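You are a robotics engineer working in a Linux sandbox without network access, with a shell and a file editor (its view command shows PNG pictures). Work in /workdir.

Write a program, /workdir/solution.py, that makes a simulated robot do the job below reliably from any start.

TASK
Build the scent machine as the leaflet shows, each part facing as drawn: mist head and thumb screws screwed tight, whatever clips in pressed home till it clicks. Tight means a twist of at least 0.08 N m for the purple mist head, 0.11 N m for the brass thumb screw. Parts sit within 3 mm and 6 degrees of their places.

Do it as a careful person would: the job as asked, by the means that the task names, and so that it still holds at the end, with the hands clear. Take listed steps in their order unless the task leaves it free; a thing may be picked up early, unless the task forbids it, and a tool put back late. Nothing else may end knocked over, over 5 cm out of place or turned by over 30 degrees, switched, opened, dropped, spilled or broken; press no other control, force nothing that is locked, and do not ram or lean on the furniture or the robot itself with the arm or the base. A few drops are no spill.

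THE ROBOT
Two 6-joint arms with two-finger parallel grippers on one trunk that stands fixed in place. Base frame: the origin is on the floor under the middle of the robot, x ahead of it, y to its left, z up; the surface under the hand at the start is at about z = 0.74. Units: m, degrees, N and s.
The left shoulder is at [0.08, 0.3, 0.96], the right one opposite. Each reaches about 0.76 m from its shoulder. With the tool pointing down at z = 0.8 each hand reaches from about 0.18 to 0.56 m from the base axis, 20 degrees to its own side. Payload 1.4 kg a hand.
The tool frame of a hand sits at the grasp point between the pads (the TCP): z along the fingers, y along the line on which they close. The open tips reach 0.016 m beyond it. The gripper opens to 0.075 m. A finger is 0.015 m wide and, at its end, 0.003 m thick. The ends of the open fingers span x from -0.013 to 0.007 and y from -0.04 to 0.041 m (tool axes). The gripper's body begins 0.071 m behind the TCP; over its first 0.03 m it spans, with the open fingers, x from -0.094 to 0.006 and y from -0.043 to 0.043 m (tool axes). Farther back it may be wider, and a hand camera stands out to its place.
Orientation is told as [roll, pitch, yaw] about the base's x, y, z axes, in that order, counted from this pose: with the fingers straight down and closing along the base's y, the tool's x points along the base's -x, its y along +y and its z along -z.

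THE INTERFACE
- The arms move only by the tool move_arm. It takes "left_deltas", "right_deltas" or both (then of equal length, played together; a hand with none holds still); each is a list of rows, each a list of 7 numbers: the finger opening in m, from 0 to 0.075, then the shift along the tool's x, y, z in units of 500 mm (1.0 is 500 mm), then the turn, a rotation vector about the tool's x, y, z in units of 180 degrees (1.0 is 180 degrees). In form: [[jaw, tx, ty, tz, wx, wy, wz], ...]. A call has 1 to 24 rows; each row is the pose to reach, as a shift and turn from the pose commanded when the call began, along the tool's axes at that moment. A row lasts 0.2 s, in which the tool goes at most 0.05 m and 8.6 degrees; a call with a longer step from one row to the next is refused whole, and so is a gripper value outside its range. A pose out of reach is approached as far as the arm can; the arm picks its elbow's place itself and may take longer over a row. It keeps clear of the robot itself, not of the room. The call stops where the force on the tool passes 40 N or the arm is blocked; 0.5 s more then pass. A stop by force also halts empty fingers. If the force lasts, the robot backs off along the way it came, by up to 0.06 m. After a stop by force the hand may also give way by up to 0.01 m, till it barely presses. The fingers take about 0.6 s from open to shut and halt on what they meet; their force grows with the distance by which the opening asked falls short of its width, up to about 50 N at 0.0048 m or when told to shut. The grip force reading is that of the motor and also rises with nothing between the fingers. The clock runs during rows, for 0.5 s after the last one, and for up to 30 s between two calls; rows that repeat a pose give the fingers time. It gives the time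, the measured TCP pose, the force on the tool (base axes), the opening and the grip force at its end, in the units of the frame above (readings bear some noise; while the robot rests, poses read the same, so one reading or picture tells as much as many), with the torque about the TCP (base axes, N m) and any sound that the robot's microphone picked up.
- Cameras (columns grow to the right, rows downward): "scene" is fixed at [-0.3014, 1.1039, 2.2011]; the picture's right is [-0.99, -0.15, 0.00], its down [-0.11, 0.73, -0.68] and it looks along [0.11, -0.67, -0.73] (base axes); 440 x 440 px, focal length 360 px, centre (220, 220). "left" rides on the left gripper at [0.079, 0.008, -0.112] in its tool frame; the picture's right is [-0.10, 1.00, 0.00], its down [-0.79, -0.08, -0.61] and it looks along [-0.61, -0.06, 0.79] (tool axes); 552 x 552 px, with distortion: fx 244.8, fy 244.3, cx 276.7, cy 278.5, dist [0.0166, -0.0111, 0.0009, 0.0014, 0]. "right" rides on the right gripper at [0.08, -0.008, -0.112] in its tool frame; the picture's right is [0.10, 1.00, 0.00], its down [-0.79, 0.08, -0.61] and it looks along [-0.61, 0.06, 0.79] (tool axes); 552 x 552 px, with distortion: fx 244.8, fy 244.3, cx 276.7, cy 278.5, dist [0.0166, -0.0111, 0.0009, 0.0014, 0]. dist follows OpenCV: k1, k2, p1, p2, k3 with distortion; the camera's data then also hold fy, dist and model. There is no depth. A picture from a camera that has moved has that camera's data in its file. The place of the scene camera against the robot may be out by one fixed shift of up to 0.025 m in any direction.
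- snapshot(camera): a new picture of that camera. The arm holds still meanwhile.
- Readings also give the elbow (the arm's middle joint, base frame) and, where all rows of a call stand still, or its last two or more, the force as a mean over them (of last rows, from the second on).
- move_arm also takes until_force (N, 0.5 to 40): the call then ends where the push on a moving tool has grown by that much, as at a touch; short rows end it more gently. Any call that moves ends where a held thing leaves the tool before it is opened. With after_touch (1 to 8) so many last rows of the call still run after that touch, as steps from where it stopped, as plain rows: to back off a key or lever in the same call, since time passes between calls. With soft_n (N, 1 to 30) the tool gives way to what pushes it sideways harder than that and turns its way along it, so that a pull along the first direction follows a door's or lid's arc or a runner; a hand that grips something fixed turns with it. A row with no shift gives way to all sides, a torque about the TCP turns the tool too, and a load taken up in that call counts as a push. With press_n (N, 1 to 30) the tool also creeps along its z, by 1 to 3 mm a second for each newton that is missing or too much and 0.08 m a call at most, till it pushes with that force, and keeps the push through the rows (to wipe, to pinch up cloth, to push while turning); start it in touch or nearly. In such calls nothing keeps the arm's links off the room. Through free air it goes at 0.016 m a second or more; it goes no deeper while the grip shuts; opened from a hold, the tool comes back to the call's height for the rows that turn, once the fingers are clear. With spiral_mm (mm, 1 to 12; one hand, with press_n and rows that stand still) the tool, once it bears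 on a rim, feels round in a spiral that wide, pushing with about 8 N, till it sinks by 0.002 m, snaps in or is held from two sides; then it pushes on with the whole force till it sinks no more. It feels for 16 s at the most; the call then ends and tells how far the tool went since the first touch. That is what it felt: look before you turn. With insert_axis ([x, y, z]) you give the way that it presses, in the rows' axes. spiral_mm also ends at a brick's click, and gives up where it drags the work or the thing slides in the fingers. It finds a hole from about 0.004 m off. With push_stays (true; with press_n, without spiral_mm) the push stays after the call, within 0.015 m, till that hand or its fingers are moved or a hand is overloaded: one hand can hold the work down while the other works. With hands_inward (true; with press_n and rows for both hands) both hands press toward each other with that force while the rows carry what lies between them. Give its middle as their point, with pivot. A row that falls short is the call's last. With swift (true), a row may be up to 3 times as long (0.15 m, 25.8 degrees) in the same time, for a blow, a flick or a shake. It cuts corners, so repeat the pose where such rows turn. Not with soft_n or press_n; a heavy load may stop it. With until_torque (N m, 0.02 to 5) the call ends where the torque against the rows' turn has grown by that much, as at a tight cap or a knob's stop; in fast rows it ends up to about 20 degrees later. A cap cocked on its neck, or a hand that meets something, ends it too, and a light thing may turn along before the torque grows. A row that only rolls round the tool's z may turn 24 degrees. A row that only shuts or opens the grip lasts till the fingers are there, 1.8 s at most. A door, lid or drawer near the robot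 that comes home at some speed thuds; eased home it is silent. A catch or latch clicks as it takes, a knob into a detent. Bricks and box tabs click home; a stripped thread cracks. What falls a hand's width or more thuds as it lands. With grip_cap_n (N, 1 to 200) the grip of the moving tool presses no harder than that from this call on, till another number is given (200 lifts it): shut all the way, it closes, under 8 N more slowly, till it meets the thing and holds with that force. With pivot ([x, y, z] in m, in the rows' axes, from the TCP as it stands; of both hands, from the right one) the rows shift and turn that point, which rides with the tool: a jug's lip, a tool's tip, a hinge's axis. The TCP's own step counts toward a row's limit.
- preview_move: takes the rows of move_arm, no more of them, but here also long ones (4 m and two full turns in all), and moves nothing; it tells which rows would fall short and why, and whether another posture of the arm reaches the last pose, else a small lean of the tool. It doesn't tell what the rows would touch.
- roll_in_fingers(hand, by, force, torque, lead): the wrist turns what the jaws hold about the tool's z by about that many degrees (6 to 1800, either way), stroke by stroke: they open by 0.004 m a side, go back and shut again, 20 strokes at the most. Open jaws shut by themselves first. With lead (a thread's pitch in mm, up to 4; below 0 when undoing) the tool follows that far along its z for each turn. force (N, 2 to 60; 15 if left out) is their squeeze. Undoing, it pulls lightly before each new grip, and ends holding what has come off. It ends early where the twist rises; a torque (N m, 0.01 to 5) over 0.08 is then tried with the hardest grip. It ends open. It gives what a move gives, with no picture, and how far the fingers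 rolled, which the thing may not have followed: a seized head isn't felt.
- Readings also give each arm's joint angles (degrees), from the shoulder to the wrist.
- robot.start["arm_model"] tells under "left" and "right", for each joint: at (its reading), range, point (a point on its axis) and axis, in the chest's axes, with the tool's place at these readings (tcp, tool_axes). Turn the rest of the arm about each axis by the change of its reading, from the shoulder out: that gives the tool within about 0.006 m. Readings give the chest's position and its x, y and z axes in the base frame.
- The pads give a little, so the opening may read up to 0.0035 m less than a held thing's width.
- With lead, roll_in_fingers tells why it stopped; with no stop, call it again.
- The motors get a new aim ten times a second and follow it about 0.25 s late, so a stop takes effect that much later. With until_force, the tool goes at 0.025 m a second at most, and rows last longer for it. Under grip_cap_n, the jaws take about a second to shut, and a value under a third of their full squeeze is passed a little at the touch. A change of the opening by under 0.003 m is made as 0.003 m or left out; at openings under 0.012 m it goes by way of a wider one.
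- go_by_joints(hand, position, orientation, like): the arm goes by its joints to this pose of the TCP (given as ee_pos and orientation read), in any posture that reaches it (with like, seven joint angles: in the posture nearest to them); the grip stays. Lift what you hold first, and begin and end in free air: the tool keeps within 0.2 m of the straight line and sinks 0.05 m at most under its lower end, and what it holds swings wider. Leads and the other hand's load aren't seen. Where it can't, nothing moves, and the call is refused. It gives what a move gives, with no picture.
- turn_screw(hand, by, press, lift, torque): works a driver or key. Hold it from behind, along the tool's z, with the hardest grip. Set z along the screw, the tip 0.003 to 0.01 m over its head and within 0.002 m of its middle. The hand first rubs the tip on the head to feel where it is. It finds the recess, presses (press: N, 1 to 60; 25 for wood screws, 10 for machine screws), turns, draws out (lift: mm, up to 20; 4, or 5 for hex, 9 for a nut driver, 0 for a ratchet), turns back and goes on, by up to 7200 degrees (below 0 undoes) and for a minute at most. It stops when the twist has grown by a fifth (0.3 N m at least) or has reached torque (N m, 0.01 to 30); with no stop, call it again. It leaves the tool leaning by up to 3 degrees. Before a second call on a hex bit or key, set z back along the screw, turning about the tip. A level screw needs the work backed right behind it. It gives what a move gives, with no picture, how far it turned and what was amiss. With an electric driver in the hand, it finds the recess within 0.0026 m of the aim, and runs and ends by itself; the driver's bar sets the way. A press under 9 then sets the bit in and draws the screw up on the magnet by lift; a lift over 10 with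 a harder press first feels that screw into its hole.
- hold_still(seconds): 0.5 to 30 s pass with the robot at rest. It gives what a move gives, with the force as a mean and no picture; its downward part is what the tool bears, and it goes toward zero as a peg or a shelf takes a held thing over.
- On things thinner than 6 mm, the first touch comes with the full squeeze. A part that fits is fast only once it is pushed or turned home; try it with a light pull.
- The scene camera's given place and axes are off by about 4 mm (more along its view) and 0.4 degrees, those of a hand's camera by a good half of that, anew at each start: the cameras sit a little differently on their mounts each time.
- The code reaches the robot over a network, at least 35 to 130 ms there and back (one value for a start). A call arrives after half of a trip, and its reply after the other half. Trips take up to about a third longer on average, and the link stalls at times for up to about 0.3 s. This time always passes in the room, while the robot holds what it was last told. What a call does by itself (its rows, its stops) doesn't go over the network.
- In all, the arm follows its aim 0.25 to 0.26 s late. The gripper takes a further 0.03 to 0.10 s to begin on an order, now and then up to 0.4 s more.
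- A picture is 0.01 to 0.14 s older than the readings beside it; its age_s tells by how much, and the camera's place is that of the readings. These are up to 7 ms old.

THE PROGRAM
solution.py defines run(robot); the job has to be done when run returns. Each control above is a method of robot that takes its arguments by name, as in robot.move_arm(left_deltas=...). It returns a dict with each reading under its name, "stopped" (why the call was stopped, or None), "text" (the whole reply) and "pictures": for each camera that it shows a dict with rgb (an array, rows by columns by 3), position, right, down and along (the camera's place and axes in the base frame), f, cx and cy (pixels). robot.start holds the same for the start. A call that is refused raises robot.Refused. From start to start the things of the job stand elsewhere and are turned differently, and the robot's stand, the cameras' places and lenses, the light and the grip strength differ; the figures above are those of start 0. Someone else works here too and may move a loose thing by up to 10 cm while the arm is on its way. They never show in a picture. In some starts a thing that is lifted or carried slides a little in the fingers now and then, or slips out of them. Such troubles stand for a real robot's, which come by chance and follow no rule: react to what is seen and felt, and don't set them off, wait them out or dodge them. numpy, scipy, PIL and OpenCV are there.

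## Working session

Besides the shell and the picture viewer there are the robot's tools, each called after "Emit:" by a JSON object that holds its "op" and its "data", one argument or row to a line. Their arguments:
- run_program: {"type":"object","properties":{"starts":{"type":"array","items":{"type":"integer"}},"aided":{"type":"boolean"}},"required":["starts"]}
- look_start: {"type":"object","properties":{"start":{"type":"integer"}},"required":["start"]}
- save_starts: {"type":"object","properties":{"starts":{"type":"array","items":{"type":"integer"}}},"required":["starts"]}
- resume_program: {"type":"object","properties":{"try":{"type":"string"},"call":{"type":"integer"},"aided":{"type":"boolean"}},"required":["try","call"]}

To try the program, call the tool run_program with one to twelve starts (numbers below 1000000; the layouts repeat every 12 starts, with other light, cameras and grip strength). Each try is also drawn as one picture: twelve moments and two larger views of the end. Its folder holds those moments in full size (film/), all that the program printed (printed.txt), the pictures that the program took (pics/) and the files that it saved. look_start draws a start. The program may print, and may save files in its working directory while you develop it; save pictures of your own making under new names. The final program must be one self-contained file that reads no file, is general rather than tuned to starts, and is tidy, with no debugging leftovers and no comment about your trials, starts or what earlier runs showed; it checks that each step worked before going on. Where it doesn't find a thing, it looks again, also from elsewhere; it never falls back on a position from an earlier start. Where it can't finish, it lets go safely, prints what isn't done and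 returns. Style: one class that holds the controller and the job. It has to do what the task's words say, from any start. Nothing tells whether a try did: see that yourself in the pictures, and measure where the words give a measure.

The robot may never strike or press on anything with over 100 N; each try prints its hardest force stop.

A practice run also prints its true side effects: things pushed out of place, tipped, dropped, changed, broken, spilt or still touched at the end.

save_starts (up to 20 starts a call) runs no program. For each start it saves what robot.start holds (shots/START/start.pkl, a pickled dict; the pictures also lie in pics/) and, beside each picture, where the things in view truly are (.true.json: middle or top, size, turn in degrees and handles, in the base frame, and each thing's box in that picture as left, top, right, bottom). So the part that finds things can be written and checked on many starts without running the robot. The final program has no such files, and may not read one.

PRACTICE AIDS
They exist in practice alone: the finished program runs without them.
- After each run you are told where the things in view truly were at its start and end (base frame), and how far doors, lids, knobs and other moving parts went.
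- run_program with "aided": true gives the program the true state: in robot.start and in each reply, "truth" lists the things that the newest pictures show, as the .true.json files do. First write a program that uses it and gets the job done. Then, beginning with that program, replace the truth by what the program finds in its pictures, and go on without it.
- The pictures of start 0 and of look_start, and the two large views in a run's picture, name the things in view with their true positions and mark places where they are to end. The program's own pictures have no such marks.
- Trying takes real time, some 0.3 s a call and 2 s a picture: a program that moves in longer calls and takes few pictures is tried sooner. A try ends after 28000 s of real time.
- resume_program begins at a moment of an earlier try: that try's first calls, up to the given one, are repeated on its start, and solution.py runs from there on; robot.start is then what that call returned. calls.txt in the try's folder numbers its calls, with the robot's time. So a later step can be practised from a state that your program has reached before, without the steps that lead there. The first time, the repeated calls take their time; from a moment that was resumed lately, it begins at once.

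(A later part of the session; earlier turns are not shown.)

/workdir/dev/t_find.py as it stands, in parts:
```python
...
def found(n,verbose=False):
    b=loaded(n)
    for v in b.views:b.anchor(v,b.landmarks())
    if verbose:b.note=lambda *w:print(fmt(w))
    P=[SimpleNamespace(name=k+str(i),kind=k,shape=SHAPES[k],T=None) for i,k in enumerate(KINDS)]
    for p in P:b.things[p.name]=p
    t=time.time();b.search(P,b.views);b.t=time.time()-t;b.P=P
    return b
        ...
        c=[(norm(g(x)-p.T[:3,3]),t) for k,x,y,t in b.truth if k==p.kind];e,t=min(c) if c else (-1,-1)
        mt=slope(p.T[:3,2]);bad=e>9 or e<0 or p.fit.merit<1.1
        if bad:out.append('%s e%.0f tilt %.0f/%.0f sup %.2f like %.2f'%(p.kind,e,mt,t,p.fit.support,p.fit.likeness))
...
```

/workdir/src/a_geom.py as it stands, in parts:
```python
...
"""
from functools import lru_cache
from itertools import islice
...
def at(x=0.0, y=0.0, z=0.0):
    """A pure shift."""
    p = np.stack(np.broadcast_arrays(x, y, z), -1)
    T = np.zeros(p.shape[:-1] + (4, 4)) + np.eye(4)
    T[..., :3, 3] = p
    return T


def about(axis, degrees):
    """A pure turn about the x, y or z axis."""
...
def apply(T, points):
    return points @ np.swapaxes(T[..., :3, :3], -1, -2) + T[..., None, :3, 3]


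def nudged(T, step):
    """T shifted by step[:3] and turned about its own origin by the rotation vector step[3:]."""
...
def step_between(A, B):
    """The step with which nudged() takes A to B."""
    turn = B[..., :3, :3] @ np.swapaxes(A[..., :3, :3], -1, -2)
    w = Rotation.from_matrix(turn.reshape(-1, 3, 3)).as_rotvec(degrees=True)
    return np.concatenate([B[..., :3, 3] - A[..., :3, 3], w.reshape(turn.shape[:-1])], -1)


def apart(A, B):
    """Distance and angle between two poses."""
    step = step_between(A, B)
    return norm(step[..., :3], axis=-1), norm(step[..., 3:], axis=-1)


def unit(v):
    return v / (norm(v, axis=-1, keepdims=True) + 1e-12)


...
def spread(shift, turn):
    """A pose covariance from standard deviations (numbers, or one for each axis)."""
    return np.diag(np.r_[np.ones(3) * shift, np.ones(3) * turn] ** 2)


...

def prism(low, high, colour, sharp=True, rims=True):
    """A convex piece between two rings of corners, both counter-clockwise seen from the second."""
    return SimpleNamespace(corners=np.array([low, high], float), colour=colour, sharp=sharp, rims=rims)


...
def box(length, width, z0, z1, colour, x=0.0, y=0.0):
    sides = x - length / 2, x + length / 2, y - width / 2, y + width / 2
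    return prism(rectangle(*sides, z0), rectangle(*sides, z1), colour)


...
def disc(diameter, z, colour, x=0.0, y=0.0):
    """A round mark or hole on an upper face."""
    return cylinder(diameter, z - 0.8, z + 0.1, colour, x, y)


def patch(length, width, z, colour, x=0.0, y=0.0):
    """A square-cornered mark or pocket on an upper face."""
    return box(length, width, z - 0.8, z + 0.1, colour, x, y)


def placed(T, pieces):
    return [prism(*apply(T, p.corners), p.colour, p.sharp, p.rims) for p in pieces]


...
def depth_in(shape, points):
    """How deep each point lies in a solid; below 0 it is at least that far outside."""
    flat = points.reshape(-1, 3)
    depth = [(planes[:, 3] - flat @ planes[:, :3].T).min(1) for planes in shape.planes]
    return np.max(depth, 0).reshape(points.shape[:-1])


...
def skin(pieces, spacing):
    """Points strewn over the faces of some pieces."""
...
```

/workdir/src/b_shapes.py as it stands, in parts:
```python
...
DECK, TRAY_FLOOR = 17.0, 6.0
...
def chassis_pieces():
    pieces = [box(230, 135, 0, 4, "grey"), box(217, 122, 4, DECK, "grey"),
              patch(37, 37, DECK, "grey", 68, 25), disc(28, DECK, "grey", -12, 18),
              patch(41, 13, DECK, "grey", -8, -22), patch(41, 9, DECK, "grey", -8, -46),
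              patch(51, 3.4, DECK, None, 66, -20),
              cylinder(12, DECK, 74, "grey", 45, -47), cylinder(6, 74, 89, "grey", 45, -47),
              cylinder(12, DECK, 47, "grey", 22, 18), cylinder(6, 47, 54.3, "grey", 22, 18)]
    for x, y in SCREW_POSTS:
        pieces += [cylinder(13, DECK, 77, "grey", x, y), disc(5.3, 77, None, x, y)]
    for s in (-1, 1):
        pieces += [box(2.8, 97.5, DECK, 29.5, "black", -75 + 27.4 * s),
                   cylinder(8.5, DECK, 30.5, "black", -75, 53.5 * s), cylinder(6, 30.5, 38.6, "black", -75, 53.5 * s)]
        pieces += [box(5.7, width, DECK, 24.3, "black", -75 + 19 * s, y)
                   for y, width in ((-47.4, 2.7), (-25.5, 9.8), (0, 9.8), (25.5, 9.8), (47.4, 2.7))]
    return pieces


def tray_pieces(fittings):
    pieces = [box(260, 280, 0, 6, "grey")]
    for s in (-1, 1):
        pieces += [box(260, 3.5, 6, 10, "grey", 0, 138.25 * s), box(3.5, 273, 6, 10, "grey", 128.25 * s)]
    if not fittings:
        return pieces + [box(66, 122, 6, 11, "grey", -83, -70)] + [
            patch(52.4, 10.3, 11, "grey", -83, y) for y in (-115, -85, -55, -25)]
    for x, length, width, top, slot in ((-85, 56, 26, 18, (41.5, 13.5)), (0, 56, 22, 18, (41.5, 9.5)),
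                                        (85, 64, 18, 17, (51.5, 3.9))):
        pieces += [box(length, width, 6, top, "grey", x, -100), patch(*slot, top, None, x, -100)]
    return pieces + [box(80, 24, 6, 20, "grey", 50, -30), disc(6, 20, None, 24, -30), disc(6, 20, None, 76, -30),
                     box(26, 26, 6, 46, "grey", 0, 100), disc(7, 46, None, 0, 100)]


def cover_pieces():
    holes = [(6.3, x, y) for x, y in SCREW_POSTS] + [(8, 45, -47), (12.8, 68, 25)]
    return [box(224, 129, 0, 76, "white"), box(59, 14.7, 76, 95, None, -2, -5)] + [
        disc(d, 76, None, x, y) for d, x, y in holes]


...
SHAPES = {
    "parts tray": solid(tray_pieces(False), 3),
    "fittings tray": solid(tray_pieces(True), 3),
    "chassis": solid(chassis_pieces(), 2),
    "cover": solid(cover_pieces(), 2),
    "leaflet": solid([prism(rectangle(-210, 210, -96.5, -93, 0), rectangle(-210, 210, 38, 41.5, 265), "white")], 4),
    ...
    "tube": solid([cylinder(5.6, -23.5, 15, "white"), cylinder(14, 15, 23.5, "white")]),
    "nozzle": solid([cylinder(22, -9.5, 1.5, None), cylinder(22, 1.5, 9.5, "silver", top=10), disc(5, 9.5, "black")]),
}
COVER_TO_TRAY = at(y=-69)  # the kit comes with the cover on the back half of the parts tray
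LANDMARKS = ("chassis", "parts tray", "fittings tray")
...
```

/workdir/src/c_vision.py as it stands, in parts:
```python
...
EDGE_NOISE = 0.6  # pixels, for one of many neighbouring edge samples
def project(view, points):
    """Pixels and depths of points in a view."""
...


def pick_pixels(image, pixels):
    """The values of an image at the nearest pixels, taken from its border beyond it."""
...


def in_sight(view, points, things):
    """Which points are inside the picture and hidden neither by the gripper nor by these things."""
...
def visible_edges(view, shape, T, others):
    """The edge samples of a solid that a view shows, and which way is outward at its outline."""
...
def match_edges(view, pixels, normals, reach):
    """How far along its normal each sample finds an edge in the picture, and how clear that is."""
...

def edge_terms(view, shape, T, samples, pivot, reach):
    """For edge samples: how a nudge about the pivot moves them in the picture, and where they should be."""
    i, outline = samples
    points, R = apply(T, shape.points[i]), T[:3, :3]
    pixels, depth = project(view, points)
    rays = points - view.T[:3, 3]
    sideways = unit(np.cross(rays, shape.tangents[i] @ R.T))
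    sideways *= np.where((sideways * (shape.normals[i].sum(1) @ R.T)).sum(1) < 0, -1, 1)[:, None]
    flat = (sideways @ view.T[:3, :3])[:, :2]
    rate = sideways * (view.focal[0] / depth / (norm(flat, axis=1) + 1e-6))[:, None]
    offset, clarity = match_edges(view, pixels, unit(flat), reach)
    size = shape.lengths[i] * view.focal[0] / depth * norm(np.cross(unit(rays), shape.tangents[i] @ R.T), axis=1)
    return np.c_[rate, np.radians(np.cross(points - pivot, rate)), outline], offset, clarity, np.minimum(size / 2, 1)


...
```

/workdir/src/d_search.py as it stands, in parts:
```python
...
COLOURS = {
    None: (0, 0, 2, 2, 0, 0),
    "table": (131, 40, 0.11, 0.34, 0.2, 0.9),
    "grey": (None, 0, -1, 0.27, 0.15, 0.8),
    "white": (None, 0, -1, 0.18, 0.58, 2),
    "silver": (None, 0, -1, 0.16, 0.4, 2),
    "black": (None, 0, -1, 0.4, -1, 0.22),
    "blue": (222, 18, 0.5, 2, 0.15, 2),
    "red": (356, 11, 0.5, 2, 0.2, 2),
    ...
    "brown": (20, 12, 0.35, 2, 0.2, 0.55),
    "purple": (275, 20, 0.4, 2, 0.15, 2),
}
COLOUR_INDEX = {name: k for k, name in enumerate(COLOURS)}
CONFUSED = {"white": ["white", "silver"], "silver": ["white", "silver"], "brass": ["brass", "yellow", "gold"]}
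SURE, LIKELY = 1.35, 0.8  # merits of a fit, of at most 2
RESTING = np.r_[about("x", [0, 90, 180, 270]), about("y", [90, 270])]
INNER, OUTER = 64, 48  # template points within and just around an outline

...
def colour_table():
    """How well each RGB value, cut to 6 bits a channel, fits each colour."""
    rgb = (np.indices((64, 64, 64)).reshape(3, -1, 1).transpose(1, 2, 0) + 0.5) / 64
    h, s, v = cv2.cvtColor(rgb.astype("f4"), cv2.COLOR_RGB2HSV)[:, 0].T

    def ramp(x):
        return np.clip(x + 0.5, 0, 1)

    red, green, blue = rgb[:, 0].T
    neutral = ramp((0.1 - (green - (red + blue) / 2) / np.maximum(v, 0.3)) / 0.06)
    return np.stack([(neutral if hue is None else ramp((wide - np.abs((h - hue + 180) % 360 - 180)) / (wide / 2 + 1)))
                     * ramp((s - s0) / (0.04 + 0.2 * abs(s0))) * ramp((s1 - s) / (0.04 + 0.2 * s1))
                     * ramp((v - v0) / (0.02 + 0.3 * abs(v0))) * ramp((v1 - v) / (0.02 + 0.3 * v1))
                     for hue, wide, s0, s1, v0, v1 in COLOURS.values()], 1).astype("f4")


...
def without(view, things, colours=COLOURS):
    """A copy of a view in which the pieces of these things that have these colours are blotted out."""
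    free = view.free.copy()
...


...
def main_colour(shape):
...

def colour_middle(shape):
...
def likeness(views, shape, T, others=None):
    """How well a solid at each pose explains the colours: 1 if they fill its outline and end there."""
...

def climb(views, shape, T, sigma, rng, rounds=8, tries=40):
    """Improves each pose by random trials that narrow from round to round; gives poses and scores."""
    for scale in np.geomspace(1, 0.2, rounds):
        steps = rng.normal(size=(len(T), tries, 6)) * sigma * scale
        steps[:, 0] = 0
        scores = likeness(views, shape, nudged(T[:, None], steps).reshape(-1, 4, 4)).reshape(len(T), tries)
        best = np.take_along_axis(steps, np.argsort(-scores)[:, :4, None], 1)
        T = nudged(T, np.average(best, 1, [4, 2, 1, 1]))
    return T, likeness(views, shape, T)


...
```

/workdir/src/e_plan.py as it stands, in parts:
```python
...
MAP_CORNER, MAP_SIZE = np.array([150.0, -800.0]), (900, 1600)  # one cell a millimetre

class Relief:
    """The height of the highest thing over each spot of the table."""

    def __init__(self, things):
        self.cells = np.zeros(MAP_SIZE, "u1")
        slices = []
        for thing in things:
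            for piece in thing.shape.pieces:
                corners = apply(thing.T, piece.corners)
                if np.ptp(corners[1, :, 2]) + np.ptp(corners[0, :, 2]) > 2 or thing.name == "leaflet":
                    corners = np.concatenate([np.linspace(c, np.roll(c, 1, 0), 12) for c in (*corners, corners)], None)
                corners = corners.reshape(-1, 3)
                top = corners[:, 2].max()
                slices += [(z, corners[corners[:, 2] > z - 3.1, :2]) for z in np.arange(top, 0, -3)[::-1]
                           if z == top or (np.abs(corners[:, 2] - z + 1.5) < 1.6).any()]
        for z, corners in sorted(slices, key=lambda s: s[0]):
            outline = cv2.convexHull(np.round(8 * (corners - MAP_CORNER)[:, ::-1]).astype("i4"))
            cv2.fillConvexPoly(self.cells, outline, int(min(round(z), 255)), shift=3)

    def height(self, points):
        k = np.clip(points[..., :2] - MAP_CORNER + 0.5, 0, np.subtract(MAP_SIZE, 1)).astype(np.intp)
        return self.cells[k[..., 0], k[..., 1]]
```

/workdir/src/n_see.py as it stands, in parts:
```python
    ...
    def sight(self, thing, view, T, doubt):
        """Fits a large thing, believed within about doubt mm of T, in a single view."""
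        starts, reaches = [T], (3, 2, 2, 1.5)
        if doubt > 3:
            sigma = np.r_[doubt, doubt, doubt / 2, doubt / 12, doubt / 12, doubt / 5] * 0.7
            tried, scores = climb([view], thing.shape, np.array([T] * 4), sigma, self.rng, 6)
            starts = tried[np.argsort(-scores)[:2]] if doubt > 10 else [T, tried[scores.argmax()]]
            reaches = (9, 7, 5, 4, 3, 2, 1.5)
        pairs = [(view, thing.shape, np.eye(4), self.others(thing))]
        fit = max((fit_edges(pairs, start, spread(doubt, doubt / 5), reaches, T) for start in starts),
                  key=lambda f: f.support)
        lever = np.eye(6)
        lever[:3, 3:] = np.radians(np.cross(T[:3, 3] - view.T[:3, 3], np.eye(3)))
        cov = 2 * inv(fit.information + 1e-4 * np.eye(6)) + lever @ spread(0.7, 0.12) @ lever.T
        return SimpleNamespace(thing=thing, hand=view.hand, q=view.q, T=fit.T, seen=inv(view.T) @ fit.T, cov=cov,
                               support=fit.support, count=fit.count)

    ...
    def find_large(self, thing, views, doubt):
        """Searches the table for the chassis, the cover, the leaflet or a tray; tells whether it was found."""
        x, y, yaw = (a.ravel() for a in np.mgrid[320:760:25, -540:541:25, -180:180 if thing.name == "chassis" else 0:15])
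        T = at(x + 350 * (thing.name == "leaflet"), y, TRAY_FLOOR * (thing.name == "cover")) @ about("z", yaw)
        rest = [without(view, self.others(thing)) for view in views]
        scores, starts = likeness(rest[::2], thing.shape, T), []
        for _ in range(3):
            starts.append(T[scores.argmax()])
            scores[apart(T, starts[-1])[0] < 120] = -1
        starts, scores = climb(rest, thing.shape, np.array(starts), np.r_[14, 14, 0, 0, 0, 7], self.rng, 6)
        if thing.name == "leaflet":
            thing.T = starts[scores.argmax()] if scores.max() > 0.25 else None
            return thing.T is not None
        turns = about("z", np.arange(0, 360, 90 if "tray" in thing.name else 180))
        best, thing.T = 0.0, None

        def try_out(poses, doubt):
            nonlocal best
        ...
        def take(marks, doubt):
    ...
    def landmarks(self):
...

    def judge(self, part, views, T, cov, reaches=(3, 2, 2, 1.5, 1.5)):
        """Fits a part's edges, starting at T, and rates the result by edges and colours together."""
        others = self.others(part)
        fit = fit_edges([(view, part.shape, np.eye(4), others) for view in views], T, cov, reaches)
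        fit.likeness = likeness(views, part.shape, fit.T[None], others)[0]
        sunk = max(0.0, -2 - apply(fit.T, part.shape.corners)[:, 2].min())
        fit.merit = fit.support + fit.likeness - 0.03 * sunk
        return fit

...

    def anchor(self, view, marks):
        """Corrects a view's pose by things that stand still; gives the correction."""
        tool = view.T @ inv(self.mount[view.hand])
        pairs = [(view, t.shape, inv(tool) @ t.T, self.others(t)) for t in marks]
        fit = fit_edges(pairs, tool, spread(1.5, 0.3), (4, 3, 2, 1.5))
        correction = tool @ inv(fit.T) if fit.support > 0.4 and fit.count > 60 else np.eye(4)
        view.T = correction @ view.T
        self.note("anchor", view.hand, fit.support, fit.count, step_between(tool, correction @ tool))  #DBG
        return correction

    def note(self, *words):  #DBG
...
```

View /workdir/pics/m.png

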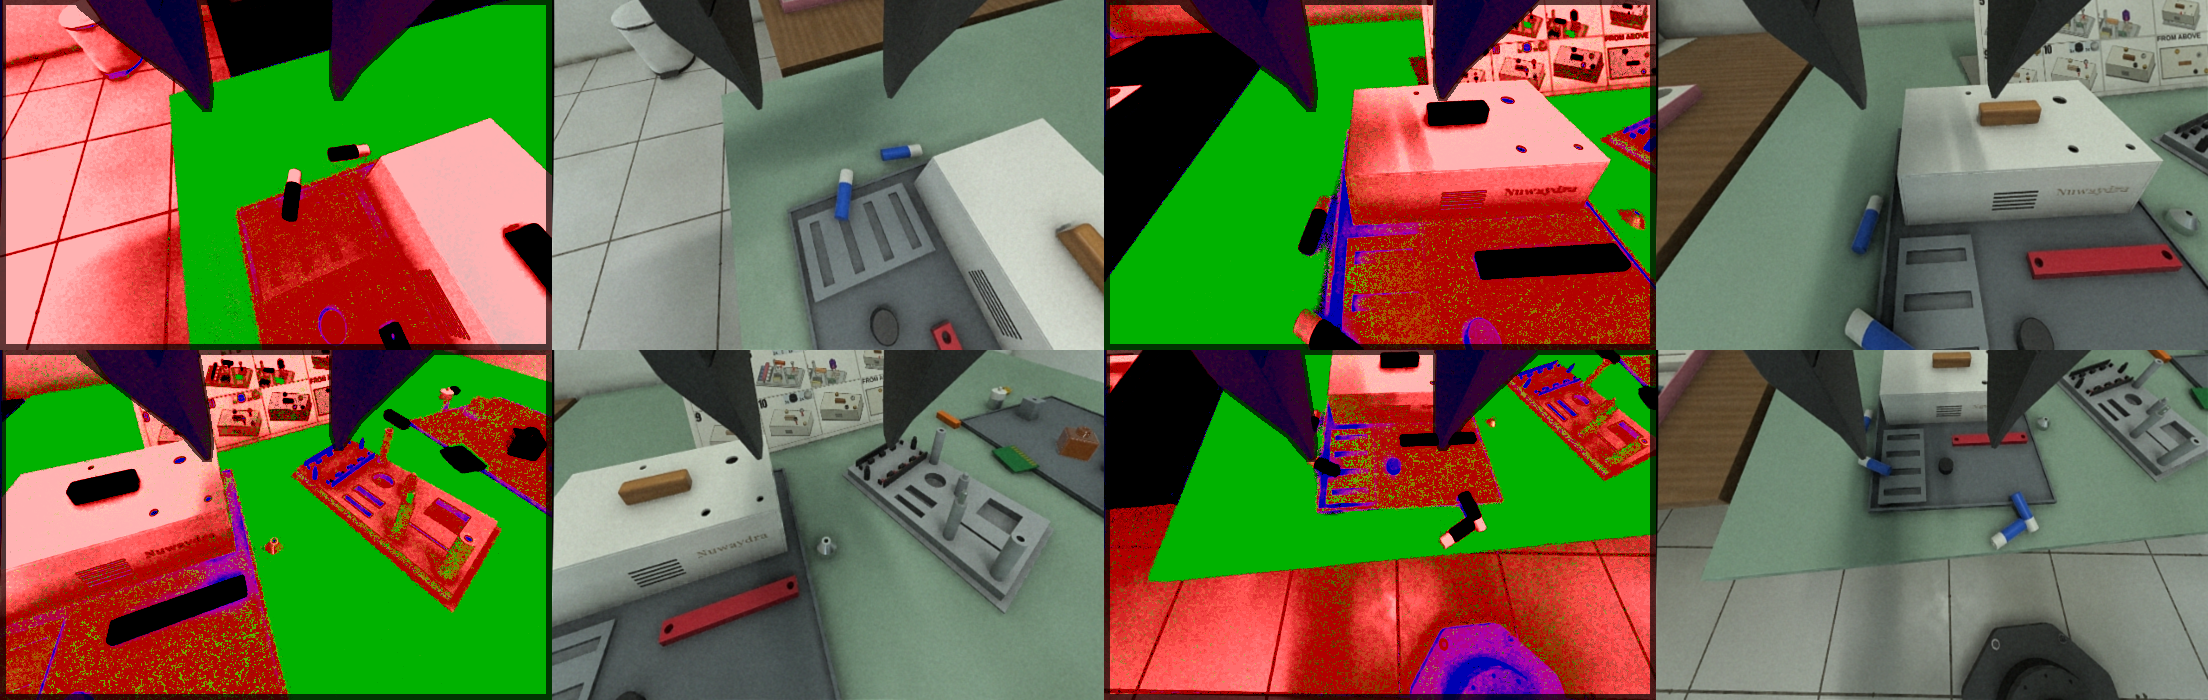

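```bash
cd /workdir; export OMP_NUM_THREADS=1; python3 - <<'E'
p='src/d_search.py';s=open(p).read()
s=s.replace('''    "white": (None, 0, -1, 0.18, 0.58, 2),
    "silver": (None, 0, -1, 0.16, 0.4, 2),
    "black": (None, 0, -1, 0.4, -1, 0.22),
''','''    "white": (None, 0, -1, 0.2, 0.52, 9),
    "black": (None, 0, -1, 0.4, 0.001, 0.27),
''')
s=s.replace("None: (0, 0, 2, 2, 0, 0)","None: (0, 0, 2, 2, 9, 9)").replace(", 2),\n",", 9),\n")
s=s.replace('''    return np.stack([(neutral if hue is None else ramp((wide - np.abs((h - hue + 180) % 360 - 180)) / (wide / 2 + 1)))
                     * ramp((s - s0) / (0.04 + 0.2 * abs(s0))) * ramp((s1 - s) / (0.04 + 0.2 * s1))
                     * ramp((v - v0) / (0.02 + 0.3 * abs(v0))) * ramp((v1 - v) / (0.02 + 0.3 * v1))
                     for hue, wide, s0, s1, v0, v1 in COLOURS.values()], 1).astype("f4")
''','''    fits = []
    for name, (hue, wide, s0, s1, v0, v1) in COLOURS.items():
        soft = 0.9 if name in ("white", "black") else 0.35
        fits.append((neutral if hue is None else ramp((wide - np.abs((h - hue + 180) % 360 - 180)) / (wide / 2 + 1)))
                    * ramp((s - s0) / (0.04 + 0.2 * abs(s0))) * ramp((s1 - s) / (0.04 + 0.2 * s1))
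                    * ramp(np.log(v / v0) / soft) * ramp(np.log(v1 / v) / soft))
    return np.stack(fits, 1).astype("f4")
''')
s=s.replace('''CONFUSED = {"white": ["white", "silver"], "silver": ["white", "silver"], "brass": ["brass", "yellow", "gold"]}''','''CONFUSED = {"brass": ["brass", "yellow", "gold"], "brown": ["brown", "orange", "wood"]}''')
s=s.replace('''    "purple":''','''    "wood": (30, 14, 0.3, 9, 0.2, 9),
    "purple":''')
s=s.replace('''def climb(views, shape, T, sigma, rng, rounds=8, tries=40):
    """Improves each pose by random trials that narrow from round to round; gives poses and scores."""''','''def climb(score, T, sigma, rng, rounds=8, tries=40):
    """Improves each pose by random trials that narrow from round to round; gives poses and scores."""''')
s=s.replace("likeness(views, shape, nudged(T[:, None], steps).reshape(-1, 4, 4))","score(nudged(T[:, None], steps).reshape(-1, 4, 4))").replace("return T, likeness(views, shape, T)","return T, score(T)")
open(p,'w').write(s)

p='src/a_geom.py';s=open(p).read()
s=s.replace("import lru_cache","import lru_cache, partial")
s=s.replace('''def prism(low, high, colour, sharp=True, rims=True):
    """A convex piece between two rings of corners, both counter-clockwise seen from the second."""
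    return SimpleNamespace(corners=np.array([low, high], float), colour=colour, sharp=sharp, rims=rims)
''','''def prism(low, high, colour, sharp=True, rims=True):
    """A convex piece between two rings of corners, both counter-clockwise seen from the second."""
    return SimpleNamespace(corners=np.array([low, high], float), colour=colour, sharp=sharp, rims=rims, depth=0)
''')
s=s.replace('''def placed(''','''def pocket(mark, depth):
    """Makes a mark the mouth of a pocket."""
    mark.depth = depth
    return mark


def placed(''')
open(p,'w').write(s)

p='src/b_shapes.py';s=open(p).read()
s=s.replace('"silver"','"white"').replace('box(59, 14.7, 76, 95, None,','box(59, 14.7, 76, 95, "wood",')
s=s.replace('''              patch(37, 37, DECK, "grey", 68, 25), disc(28, DECK, "grey", -12, 18),
              patch(41, 13, DECK, "grey", -8, -22), patch(41, 9, DECK, "grey", -8, -46),
              patch(51, 3.4, DECK, None, 66, -20),
''','''              pocket(patch(37, 37, DECK, "grey", 68, 25), 13), pocket(disc(28, DECK, "grey", -12, 18), 13),
              pocket(patch(41, 13, DECK, "grey", -8, -22), 13), pocket(patch(41, 9, DECK, "grey", -8, -46), 13),
              pocket(patch(51, 3.4, DECK, None, 66, -20), 13),
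''')
s=s.replace('patch(52.4, 10.3, 11, "grey", -83, y) for','pocket(patch(52.4, 10.3, 11, "grey", -83, y), 2) for')
s=s.replace('patch(*slot, top, None, x, -100)]','pocket(patch(*slot, top, None, x, -100), 10)]')
open(p,'w').write(s)

p='src/c_vision.py';s=open(p).read()
a=s.index('def edge_terms')
s=s[:a]+'''def edge_terms(view, shape, T, samples, pivot, reach, shift=0.0):
    """For edge samples: how a nudge about the pivot moves them in the picture, and where they should be."""
    i, outline = samples
    points, R = apply(T, shape.points[i]), T[:3, :3]
    pixels, depth = project(view, points)
    rays = points - view.T[:3, 3]
    sideways = unit(np.cross(rays, shape.tangents[i] @ R.T))
    sideways *= np.where((sideways * (shape.normals[i].sum(1) @ R.T)).sum(1) < 0, -1, 1)[:, None]
    flat = (sideways @ view.T[:3, :3])[:, :2]
    rate = sideways * (view.focal[0] / depth / (norm(flat, axis=1) + 1e-6))[:, None]
    offset, clarity = match_edges(view, pixels + shift, unit(flat), reach)
    size = shape.lengths[i] * view.focal[0] / depth * norm(np.cross(unit(rays), shape.tangents[i] @ R.T), axis=1)
    rates = np.c_[rate, np.radians(np.cross(points - pivot, rate)), outline, unit(flat)]
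    return rates, offset, clarity, np.minimum(size / 2, 1)


def fit_edges(pairs, T, cov, reaches=(3, 2, 2, 1.5, 1.5), prior=None, slack=0.01):
    """Moves the pose T till the edges fixed to it match the pictures.

    pairs holds (view, solid, its pose in T, things that may hide it). The pose is drawn toward
    prior (T if none) with the covariance cov. One more unknown takes up the blur that makes
    outlines seem wider or narrower, and each pair may slide in its picture by about slack pixels.
    Gives the pose, its covariance, the share of the edges that were found, and their number.
    """
    prior, slides = T if prior is None else prior, np.zeros((len(pairs), 2))
    stiffness = np.diag(np.r_[np.zeros(6), 1 / 0.2 ** 2, np.full(slides.size, 1 / slack ** 2)])
    stiffness[:6, :6] = inv(cov)
    result = SimpleNamespace(T=T, cov=cov, support=0.0, count=0.0, information=np.zeros((6, 6)))
    for k, reach in enumerate(reaches):
        if k % 3 == 0:
            seen = [visible_edges(view, shape, T @ place, others) for view, shape, place, others in pairs]
        terms = []
        for n, (view, shape, place, _) in enumerate(pairs):
            if len(seen[n][0]):
                rates, *rest = edge_terms(view, shape, T @ place, seen[n], T[:3, 3], reach, slides[n])
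                terms.append([np.c_[rates[:, :7], np.kron(np.eye(len(pairs))[n], rates[:, 7:])], *rest])
        if not terms:
            return result
        J, offset, clarity, size = map(np.concatenate, zip(*terms))
        pull, step = stiffness @ np.r_[step_between(T, prior), 0, -slides.ravel()], np.zeros(len(stiffness))
        for scale in (reach / 2, reach / 3, reach / 4):
            weight = clarity * size / (1 + ((offset - J @ step) / scale) ** 2) / EDGE_NOISE ** 2
            H = J.T @ (J * weight[:, None]) + stiffness
            step = np.linalg.solve(H, J.T @ (weight * offset) + pull)
        T, slides = nudged(T, step[:6]), slides + step[7:].reshape(-1, 2)
    found = np.sqrt(clarity) * (np.abs(offset - J @ step) < 0.8)
    result.T, result.cov, result.count = T, inv(H)[:6, :6], size.sum()
    result.support = (found * size).sum() / (size.sum() + 5)
    result.information = inv(result.cov) - stiffness[:6, :6]
    return result


'''
open(p,'w').write(s)

p='src/e_plan.py';s=open(p).read()
a=s.index('class Relief')
s=s[:a]+'''def relief_of(things):
    """The height of the highest thing over each spot of the table."""
    relief = np.zeros(MAP_SIZE, "u1")
    for thing in things:
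        layer, slices = np.zeros_like(relief), []
        for piece in thing.shape.pieces:
            rings = apply(thing.T, piece.corners)
            if np.ptp(rings[..., 2], axis=1).max() > 2 or norm(np.ptp(rings.mean(1), axis=0)[:2]) > 2:
                rings = np.linspace(rings, np.roll(rings, 1, 1), 12)
                rings = np.linspace(rings[:, 0], rings[:, 1], 24)
            corners = rings.reshape(-1, 3)
            top = corners[:, 2].max()
            for z in top - 2 * np.unique((top - corners[:, 2]) // 2):
                slices.append((z, z - piece.depth, corners[corners[:, 2] > z - 2.01, :2]))
        for _, z, corners in sorted(slices, key=lambda s: s[0]):
            outline = cv2.convexHull(np.round(8 * (corners - MAP_CORNER)[:, ::-1]).astype("i4"))
            cv2.fillConvexPoly(layer, outline, int(np.clip(round(z), 0, 255)), shift=3)
        relief = np.maximum(relief, layer)
    return relief


def widened(relief, radius):
    """A relief whose heights reach that much farther sideways, or less far if the radius is below 0."""
    kernel = cv2.getStructuringElement(cv2.MORPH_ELLIPSE, (2 * abs(radius) + 1,) * 2)
    return (cv2.dilate if radius > 0 else cv2.erode)(relief, kernel)


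def height(relief, points):
    k = np.clip(points[..., :2] - MAP_CORNER + 0.5, 0, np.subtract(MAP_SIZE, 1)).astype(np.intp)
    return relief[k[..., 0], k[..., 1]]


def gap_over(relief, points):
    """How far the lowest of each set of points stays above a relief."""
    return (points[..., 2] - height(relief, points)).min(-1)


@lru_cache
def hull_points(kind):
    return skin(SHAPES[kind].pieces, SHAPES[kind].radius / 3.5)


def unrest(ground, kind, T):
    """By how much a part at each pose would hover over the ground or stick in it."""
    points = apply(T, hull_points(kind))
    return np.maximum(gap_over(ground.wide, points) - 1.5, 0) + np.maximum(-gap_over(ground.narrow, points) - 1.5, 0)


'''
open(p,'w').write(s)

p='src/n_see.py';s=open(p).read()
s=s.replace("climb([view], thing.shape, np.array([T] * 4)","climb(partial(likeness, [view], thing.shape), np.array([T] * 4)")
s=s.replace("starts, scores = climb(rest, thing.shape, np.array(starts), np.r_[14, 14, 0, 0, 0, 7], self.rng, 6)","""score = partial(likeness, rest, thing.shape)
        starts, scores = climb(score, np.array(starts), np.r_[14, 14, 0, 0, 0, 7], self.rng, 6)""")
a=s.index('    def judge');b=s.index('    def anchor')
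s=s[:a]+'''    def ground(self, *left_out):
        """What loose parts may rest on."""
        relief = relief_of(t for t in self.others(*left_out) if t.name != "leaflet")
        return SimpleNamespace(relief=relief, wide=widened(relief, 2), narrow=widened(relief, -2))

    def find_table(self, views):
        """Outlines the table top."""
        points = np.stack(np.broadcast_arrays(*np.mgrid[200:900:10, -780:781:10], 0), -1)
        votes, weights = 0.0, 0.4
        for view in views:
            pixels = project(view, points)[0]
            weight = pick_pixels(view.free, pixels)
            votes += weight * colour_table()[pick_pixels(view.codes, pixels), COLOUR_INDEX["table"]]
            weights += weight
        top = cv2.morphologyEx((votes / weights > 0.5).astype("u1"), cv2.MORPH_OPEN, np.ones((3, 3)))
        corners = np.concatenate([points[top > 0]] + [apply(t.T, t.shape.corners) for t in self.landmarks()])
        self.table = np.zeros(MAP_SIZE, "u1")
        cv2.fillConvexPoly(self.table, cv2.convexHull((corners[:, :2] - MAP_CORNER)[:, ::-1].astype("i4")), 1)

    def seeing(self, point, views, part, count=5):
        """The nearest views that have a point in sight."""
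        others = self.others(part)
        around = point + np.array([(0, 0, 4), (12, 0, 4), (-12, 0, 4), (0, 12, 4), (0, -12, 4)])
        views = sorted(views, key=lambda view: norm(view.T[:3, 3] - point))
        return list(islice((view for view in views if in_sight(view, around, others).mean() > 0.5), count))

    def judge(self, part, views, T, cov, reaches=(3, 2, 2, 1.5, 1.5)):
        """Fits a part's edges, starting at T, and rates the result by edges and colours together."""
        others = [t for t in self.others(part) if apart(t.T, T)[0] < t.shape.radius + 150]
        fit = fit_edges([(view, part.shape, np.eye(4), others) for view in views], T, cov, reaches, slack=0.7)
        fit.likeness = likeness(views, part.shape, fit.T[None], others)[0]
        fit.merit = fit.support + 0.6 * fit.likeness
        return fit

    def fit_about(self, part, views, point, ground):
        """The resting pose in which a part best explains what the views show around a point of its colour."""
        def score(T):
            return likeness(views, part.shape, T) - 0.03 * unrest(ground, part.kind, T)

        def best_of(turns, count, sigma, rounds):
            T = at(*(point + self.rng.normal(size=(len(turns), 3)) * 2.5).T) @ turns @ at(*-colour_middle(part.shape))
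            for _ in range(2):
                T = at(*np.outer(-ray / ray[2], np.clip(gap_over(ground.narrow, apply(T, hull)), -25, 25))) @ T
            return climb(score, T[np.argsort(-score(T))[:count]], sigma, self.rng, rounds, 20)

        ray = unit(np.sum([unit(view.T[:3, 3] - point) for view in views], 0) + [0, 0, 0.3])
        hull, yaws = hull_points(part.kind), about("z", np.arange(0, 360, 10))
        square = [best_of(yaws @ turn, 3, np.r_[4, 4, 1, 0, 0, 12], 5) for turn in RESTING[part.kind]]
        top = max(scores.max() for _, scores in square)
        if top < 0.06:
            return None
        turns = nudged(np.eye(4), np.c_[np.zeros((400, 3)), Rotation.random(400, self.rng).as_rotvec(True)])
        T, scores = best_of(turns, 5, np.r_[4, 4, 3, 14, 14, 14], 4)
        T = np.r_[T, [poses[scores.argmax()] for poses, scores in square]]
        T, scores = climb(score, T, np.r_[2, 2, 2, 8, 8, 8], self.rng, 5, 24)
        starts = [(poses[scores.argmax()], spread([3, 3, 1.5], [1, 1, 8]), 0.07 if k else 0.1)
                  for k, (poses, scores) in enumerate(square) if scores.max() > 0.7 * top]
        starts += [(T[k], spread([3, 3, 2], 8), 0.0) for k in np.argsort(-scores)[:3]]
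        fits = [self.judge(part, views, T, cov) for T, cov, _ in starts]
        for fit, (_, _, bonus) in zip(fits, starts):
            fit.merit += bonus - 0.03 * unrest(ground, part.kind, fit.T)
        return max(fits, key=lambda fit: fit.merit)

    def search(self, parts, views):
        """Searches the views for parts whose place is not known, the most striking colours first."""
        grid = np.stack(np.mgrid[260:820:4, -700:700:4], -1)
        ground = self.ground()
        heights = height(ground.narrow, grid)[..., None] + np.array([7.0, 18, 32])
        points = np.stack(np.broadcast_arrays(grid[..., :1], grid[..., 1:], heights), -1).astype("f4")
        inside = height(widened(self.table, 6), grid)[..., None]
        boards = [t for t in self.others() if t.name == "leaflet"]
        views = [without(view, boards) for view in views]
        spots = []
        for view in views:
            pixels, depth = project(view, points)
            spots.append((pick_pixels(np.arange(view.free.size, dtype="i4").reshape(view.free.shape), pixels),
                          (1e5 / np.maximum(depth, 200) ** 2).astype("f2")))
        for kind in sorted({part.kind for part in parts}, key=list(SHAPES).index):
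            wanted, colour = [part for part in parts if part.kind == kind], main_colour(SHAPES[kind])
            rest = [without(view, self.others(), CONFUSED.get(colour, [colour])) for view in views]
            votes, weights = 0.0, 1.0
            for view, (k, weight) in zip(rest, spots):
                fits = colour_table()[view.codes, COLOUR_INDEX[colour]]
                around = cv2.medianBlur((255 * fits).astype("u1"), 61) / 255 * (colour in ("white", "black"))
                weight = weight * view.free.take(k)
                votes, weights = votes + weight * (cv2.blur(fits, (3, 3)) - around).take(k), weights + weight
            votes = cv2.GaussianBlur((votes / weights).astype("f4"), (0, 0), min(SHAPES[kind].radius / 20, 1.5)) * inside
            found, ground = [], self.ground()
            for _ in range(len(wanted) + 5):
                k = np.unravel_index(votes.argmax(), votes.shape)
                if votes[k] < 0.04 or sum(fit.merit > SURE for fit in found) >= len(wanted):
                    break
                point, shown = points[k].astype(float), self.seeing(points[k], rest, wanted[0])
                self.note("vote", votes[k])  #DBG
                votes[norm(grid - point[:2], axis=-1) < 18] = 0
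                fit = self.fit_about(wanted[0], shown, point, ground) if shown else None
                self.note("spot", kind, point, len(shown), fit and (fit.T[:3, 3], round(fit.support, 2), round(fit.likeness, 2)))  #DBG
                if fit and fit.merit > LIKELY and all(apart(fit.T, other.T)[0] > 10 for other in found):
                    found.append(fit)
                    near = norm(grid - fit.T[:2, 3], axis=-1) < 70
                    near[near] = (depth_in(SHAPES[kind], apply(inv(fit.T), points[near])) > -8).any(-1)
                    votes[near] = 0
                    if len(wanted) > 1:
                        rest = [without(view, [SimpleNamespace(shape=SHAPES[kind], T=fit.T)]) for view in rest]
            for part, fit in zip(wanted, sorted(found, key=lambda fit: -fit.merit)):
                part.T, part.cov = fit.T, fit.cov
                part.fit = fit  #DBG

'''+s[b:]
open(p,'w').write(s)
p='src/d_search.py';s=open(p).read()
s=s.replace('''SURE, LIKELY = 1.35, 0.8  # merits of a fit, of at most 2
RESTING = np.r_[about("x", [0, 90, 180, 270]), about("y", [90, 270])]
''','''SURE, LIKELY = 1.0, 0.6  # merits of a fit
''')
open(p,'w').write(s)
p='src/b_shapes.py';s=open(p).read()
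s=s.replace('COVER_TO_TRAY =','''# The ways in which each part can rest square on a flat top, the usual one first.
RESTING = {kind: about("x", [0, 90, 180]) for kind in ("mist head", "bottle", "screw", "pump", "tube", "nozzle")} | {
    "strap": about("y", [0, 90]), "cell": about("y", [0, 90, 270]), "card": about("x", [90, 270, 0]),
    "bridge": about("x", [0]), "filter": about("x", [0, 90]), "fan": about("x", [0, 90]), "wheel": about("x", [0, 90])}
COVER_TO_TRAY =''')
open(p,'w').write(s)
p='dev/t_find.py';s=open(p).read()
s=s.replace("t=time.time();b.search","t=time.time();b.find_table(b.views);b.search").replace("p.fit.merit<1.1","p.fit.merit<.85 or (p.kind!='cell' and min(abs(mt-t),abs(mt-t-90)if p.kind in('bridge','fan') else 99,abs(mt+t-180)if p.kind in('wheel','filter','fan','strap','bridge') else 99)>8)")
open(p,'w').write(s)
E
cd dev; python3 build.py; (python3 t_cal.py 24 25 26 27 28 29 > /tmp/a & python3 t_cal.py 30 31 32 33 34 35 >/tmp/b; wait); cat /tmp/a /tmp/b | sed 's/array//g;s/\.0\b//g' | grep -v ^start | grep cov | sed "s/.*'cov'/cov/;s/\] \[.*//" | cut -c1-190;  (python3 t_find.py 24 25 26 27 28 29 > /tmp/a 2>&1 & python3 t_find.py 30 31 32 33 34 35 >/tmp/b 2>&1; wait); cat /tmp/a /tmp/b
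```

```text
cov, ([573, 195, 6], -89.3)), ('fit', ([523, -439, 0], -89.3)), ('par', ([502, 193, 0], -89.3)), ('lea', ([802, -120, 0], -82))
cov, ([625, 228, 6], -91)), ('fit', ([550, -380, 0], -90.6)), ('par', ([557, 229, 0], -91)), ('lea', ([867, -54, 0], -90.4))
cov, ([635, 329, 6], -90.5)), ('fit', ([564, -279, 0], -90.3)), ('par', ([565, 330, 0], -90.7)), ('lea', ([900, -38, 0], -78.5))
cov, ([567, 198, 6], -87.6)), ('fit', ([514, -394, 0], -86.6)), ('par', ([495, 201, 0], -87.9)), ('lea', ([821, -155, 0], -80.9))
cov, ([615, 230, 6], -92.7)), ('fit', ([540, -382, 0], -90.4)), ('par', ([546, 234, 0], -92.7)), ('lea', ([838, 11, 0], -88.2))
cov, ([613, 193, 6], -89.1)), ('fit', ([540, -420, 0], -89.4)), ('par', ([543, 191, 0], -89.3)), ('lea', ([861, -54, 0], -81.9))
cov, ([634, 372, 6], -91.8)), ('fit', ([548, -236, 0], -91.5)), ('par', ([564, 374, 0], -91.7)), ('lea', ([867, 54, 0], -65.8))
cov, ([623, 288, 6], -90)), ('fit', ([582, -335, 0], -87.8)), ('par', ([553, 284, 0], -90.4)), ('lea', ([853, 32, 0], -90))
cov, ([615, 358, 6], -88.3)), ('fit', ([574, -285, 0], -89.2)), ('par', ([541, 355, 0], -88.4)), ('lea', ([879, -50, 0], -100.5))
cov, ([616, 233, 6], -90.5)), ('fit', ([545, -374, 0], -89.9)), ('par', ([542, 233, 0], -90.4)), ('lea', ([889, 6, 0], -91.2))
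cov, ([585, 234, 6], -90.6)), ('fit', ([510, -375, 0], -90.2)), ('par', ([512, 234, 0], -90.4)), ('lea', ([850, -96, 0], -105.3))
cov, ([621, 383, 6], -90.5)), ('fit', ([548, -226, 0], -90.3)), ('par', ([548, 381, 0], -90.7)), ('lea', ([877, 93, 0], -104.2))
24 10.8s strap e20 tilt 2/0 sup 0.64 like 0.64; nozzle MISSING
25 10.1s strap e31 tilt 1/0 sup 0.70 like 0.62; bottle e7 tilt 86/0 sup 0.64 like 0.73; wheel e-1 tilt 1/-1 sup 0.83 like 0.57
26 10.8s cell e16 tilt 1/9 sup 0.66 like 0.52; strap e33 tilt 1/0 sup 0.61 like 0.60; tube e659 tilt 143/84 sup 0.55 like 0.40; bridge e1 tilt 0/90 sup 0.87 like 0.56; wheel e203 tilt 1/0 sup 0.46 like 0.41; nozzle e515 tilt 90/0 sup 0.30 like 0.55
27 10.6s strap e37 tilt 1/0 sup 0.62 like 0.62; bottle e11 tilt 88/0 sup 0.58 like 0.74; tube MISSING; wheel e-1 tilt 1/-1 sup 0.83 like 0.53; nozzle e-1 tilt 179/-1 sup 0.40 like 0.42
28 12.9s cell e14 tilt 0/99 sup 0.83 like 0.74; fan e766 tilt 1/47 sup 0.44 like 0.25; wheel e-1 tilt 50/-1 sup 0.57 like 0.48
29 12.4s fan e749 tilt 0/0 sup 0.63 like 0.43; pump e18 tilt 123/0 sup 0.52 like 0.39; tube MISSING; nozzle e552 tilt 179/0 sup 0.28 like 0.43
30 12.4s strap e17 tilt 1/0 sup 0.66 like 0.60; tube e423 tilt 141/0 sup 0.42 like 0.36; nozzle MISSING
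31 11.1s fan MISSING; tube MISSING; nozzle e327 tilt 180/0 sup 0.29 like 0.53
32 11.3s tube MISSING; wheel e-1 tilt 47/-1 sup 0.60 like 0.42; nozzle e397 tilt 180/0 sup 0.22 like 0.60
33 15.2s card e9 tilt 105/97 sup 0.53 like 0.64; strap e36 tilt 2/0 sup 0.61 like 0.54; filter e8 tilt 85/0 sup 0.76 like 0.33; fan e279 tilt 143/0 sup 0.51 like 0.31; bottle e8 tilt 179/0 sup 0.81 like 0.66; pump e3 tilt 178/0 sup 0.53 like 0.32; tube e234 tilt 90/0 sup 0.50 like 0.24; screw e11 tilt 180/18 sup 0.54 like 0.37; wheel e-1 tilt 1/-1 sup 0.89 like 0.55; nozzle MISSING
34 9.7s strap e33 tilt 2/0 sup 0.59 like 0.58; fan e681 tilt 3/0 sup 0.45 like 0.36; bottle e8 tilt 89/0 sup 0.63 like 0.75; nozzle e271 tilt 0/0 sup 0.32 like 0.43
35 10.8s strap e11 tilt 1/0 sup 0.78 like 0.67; pump MISSING; tube MISSING; wheel e-1 tilt 0/-1 sup 0.85 like 0.56; nozzle MISSING
```

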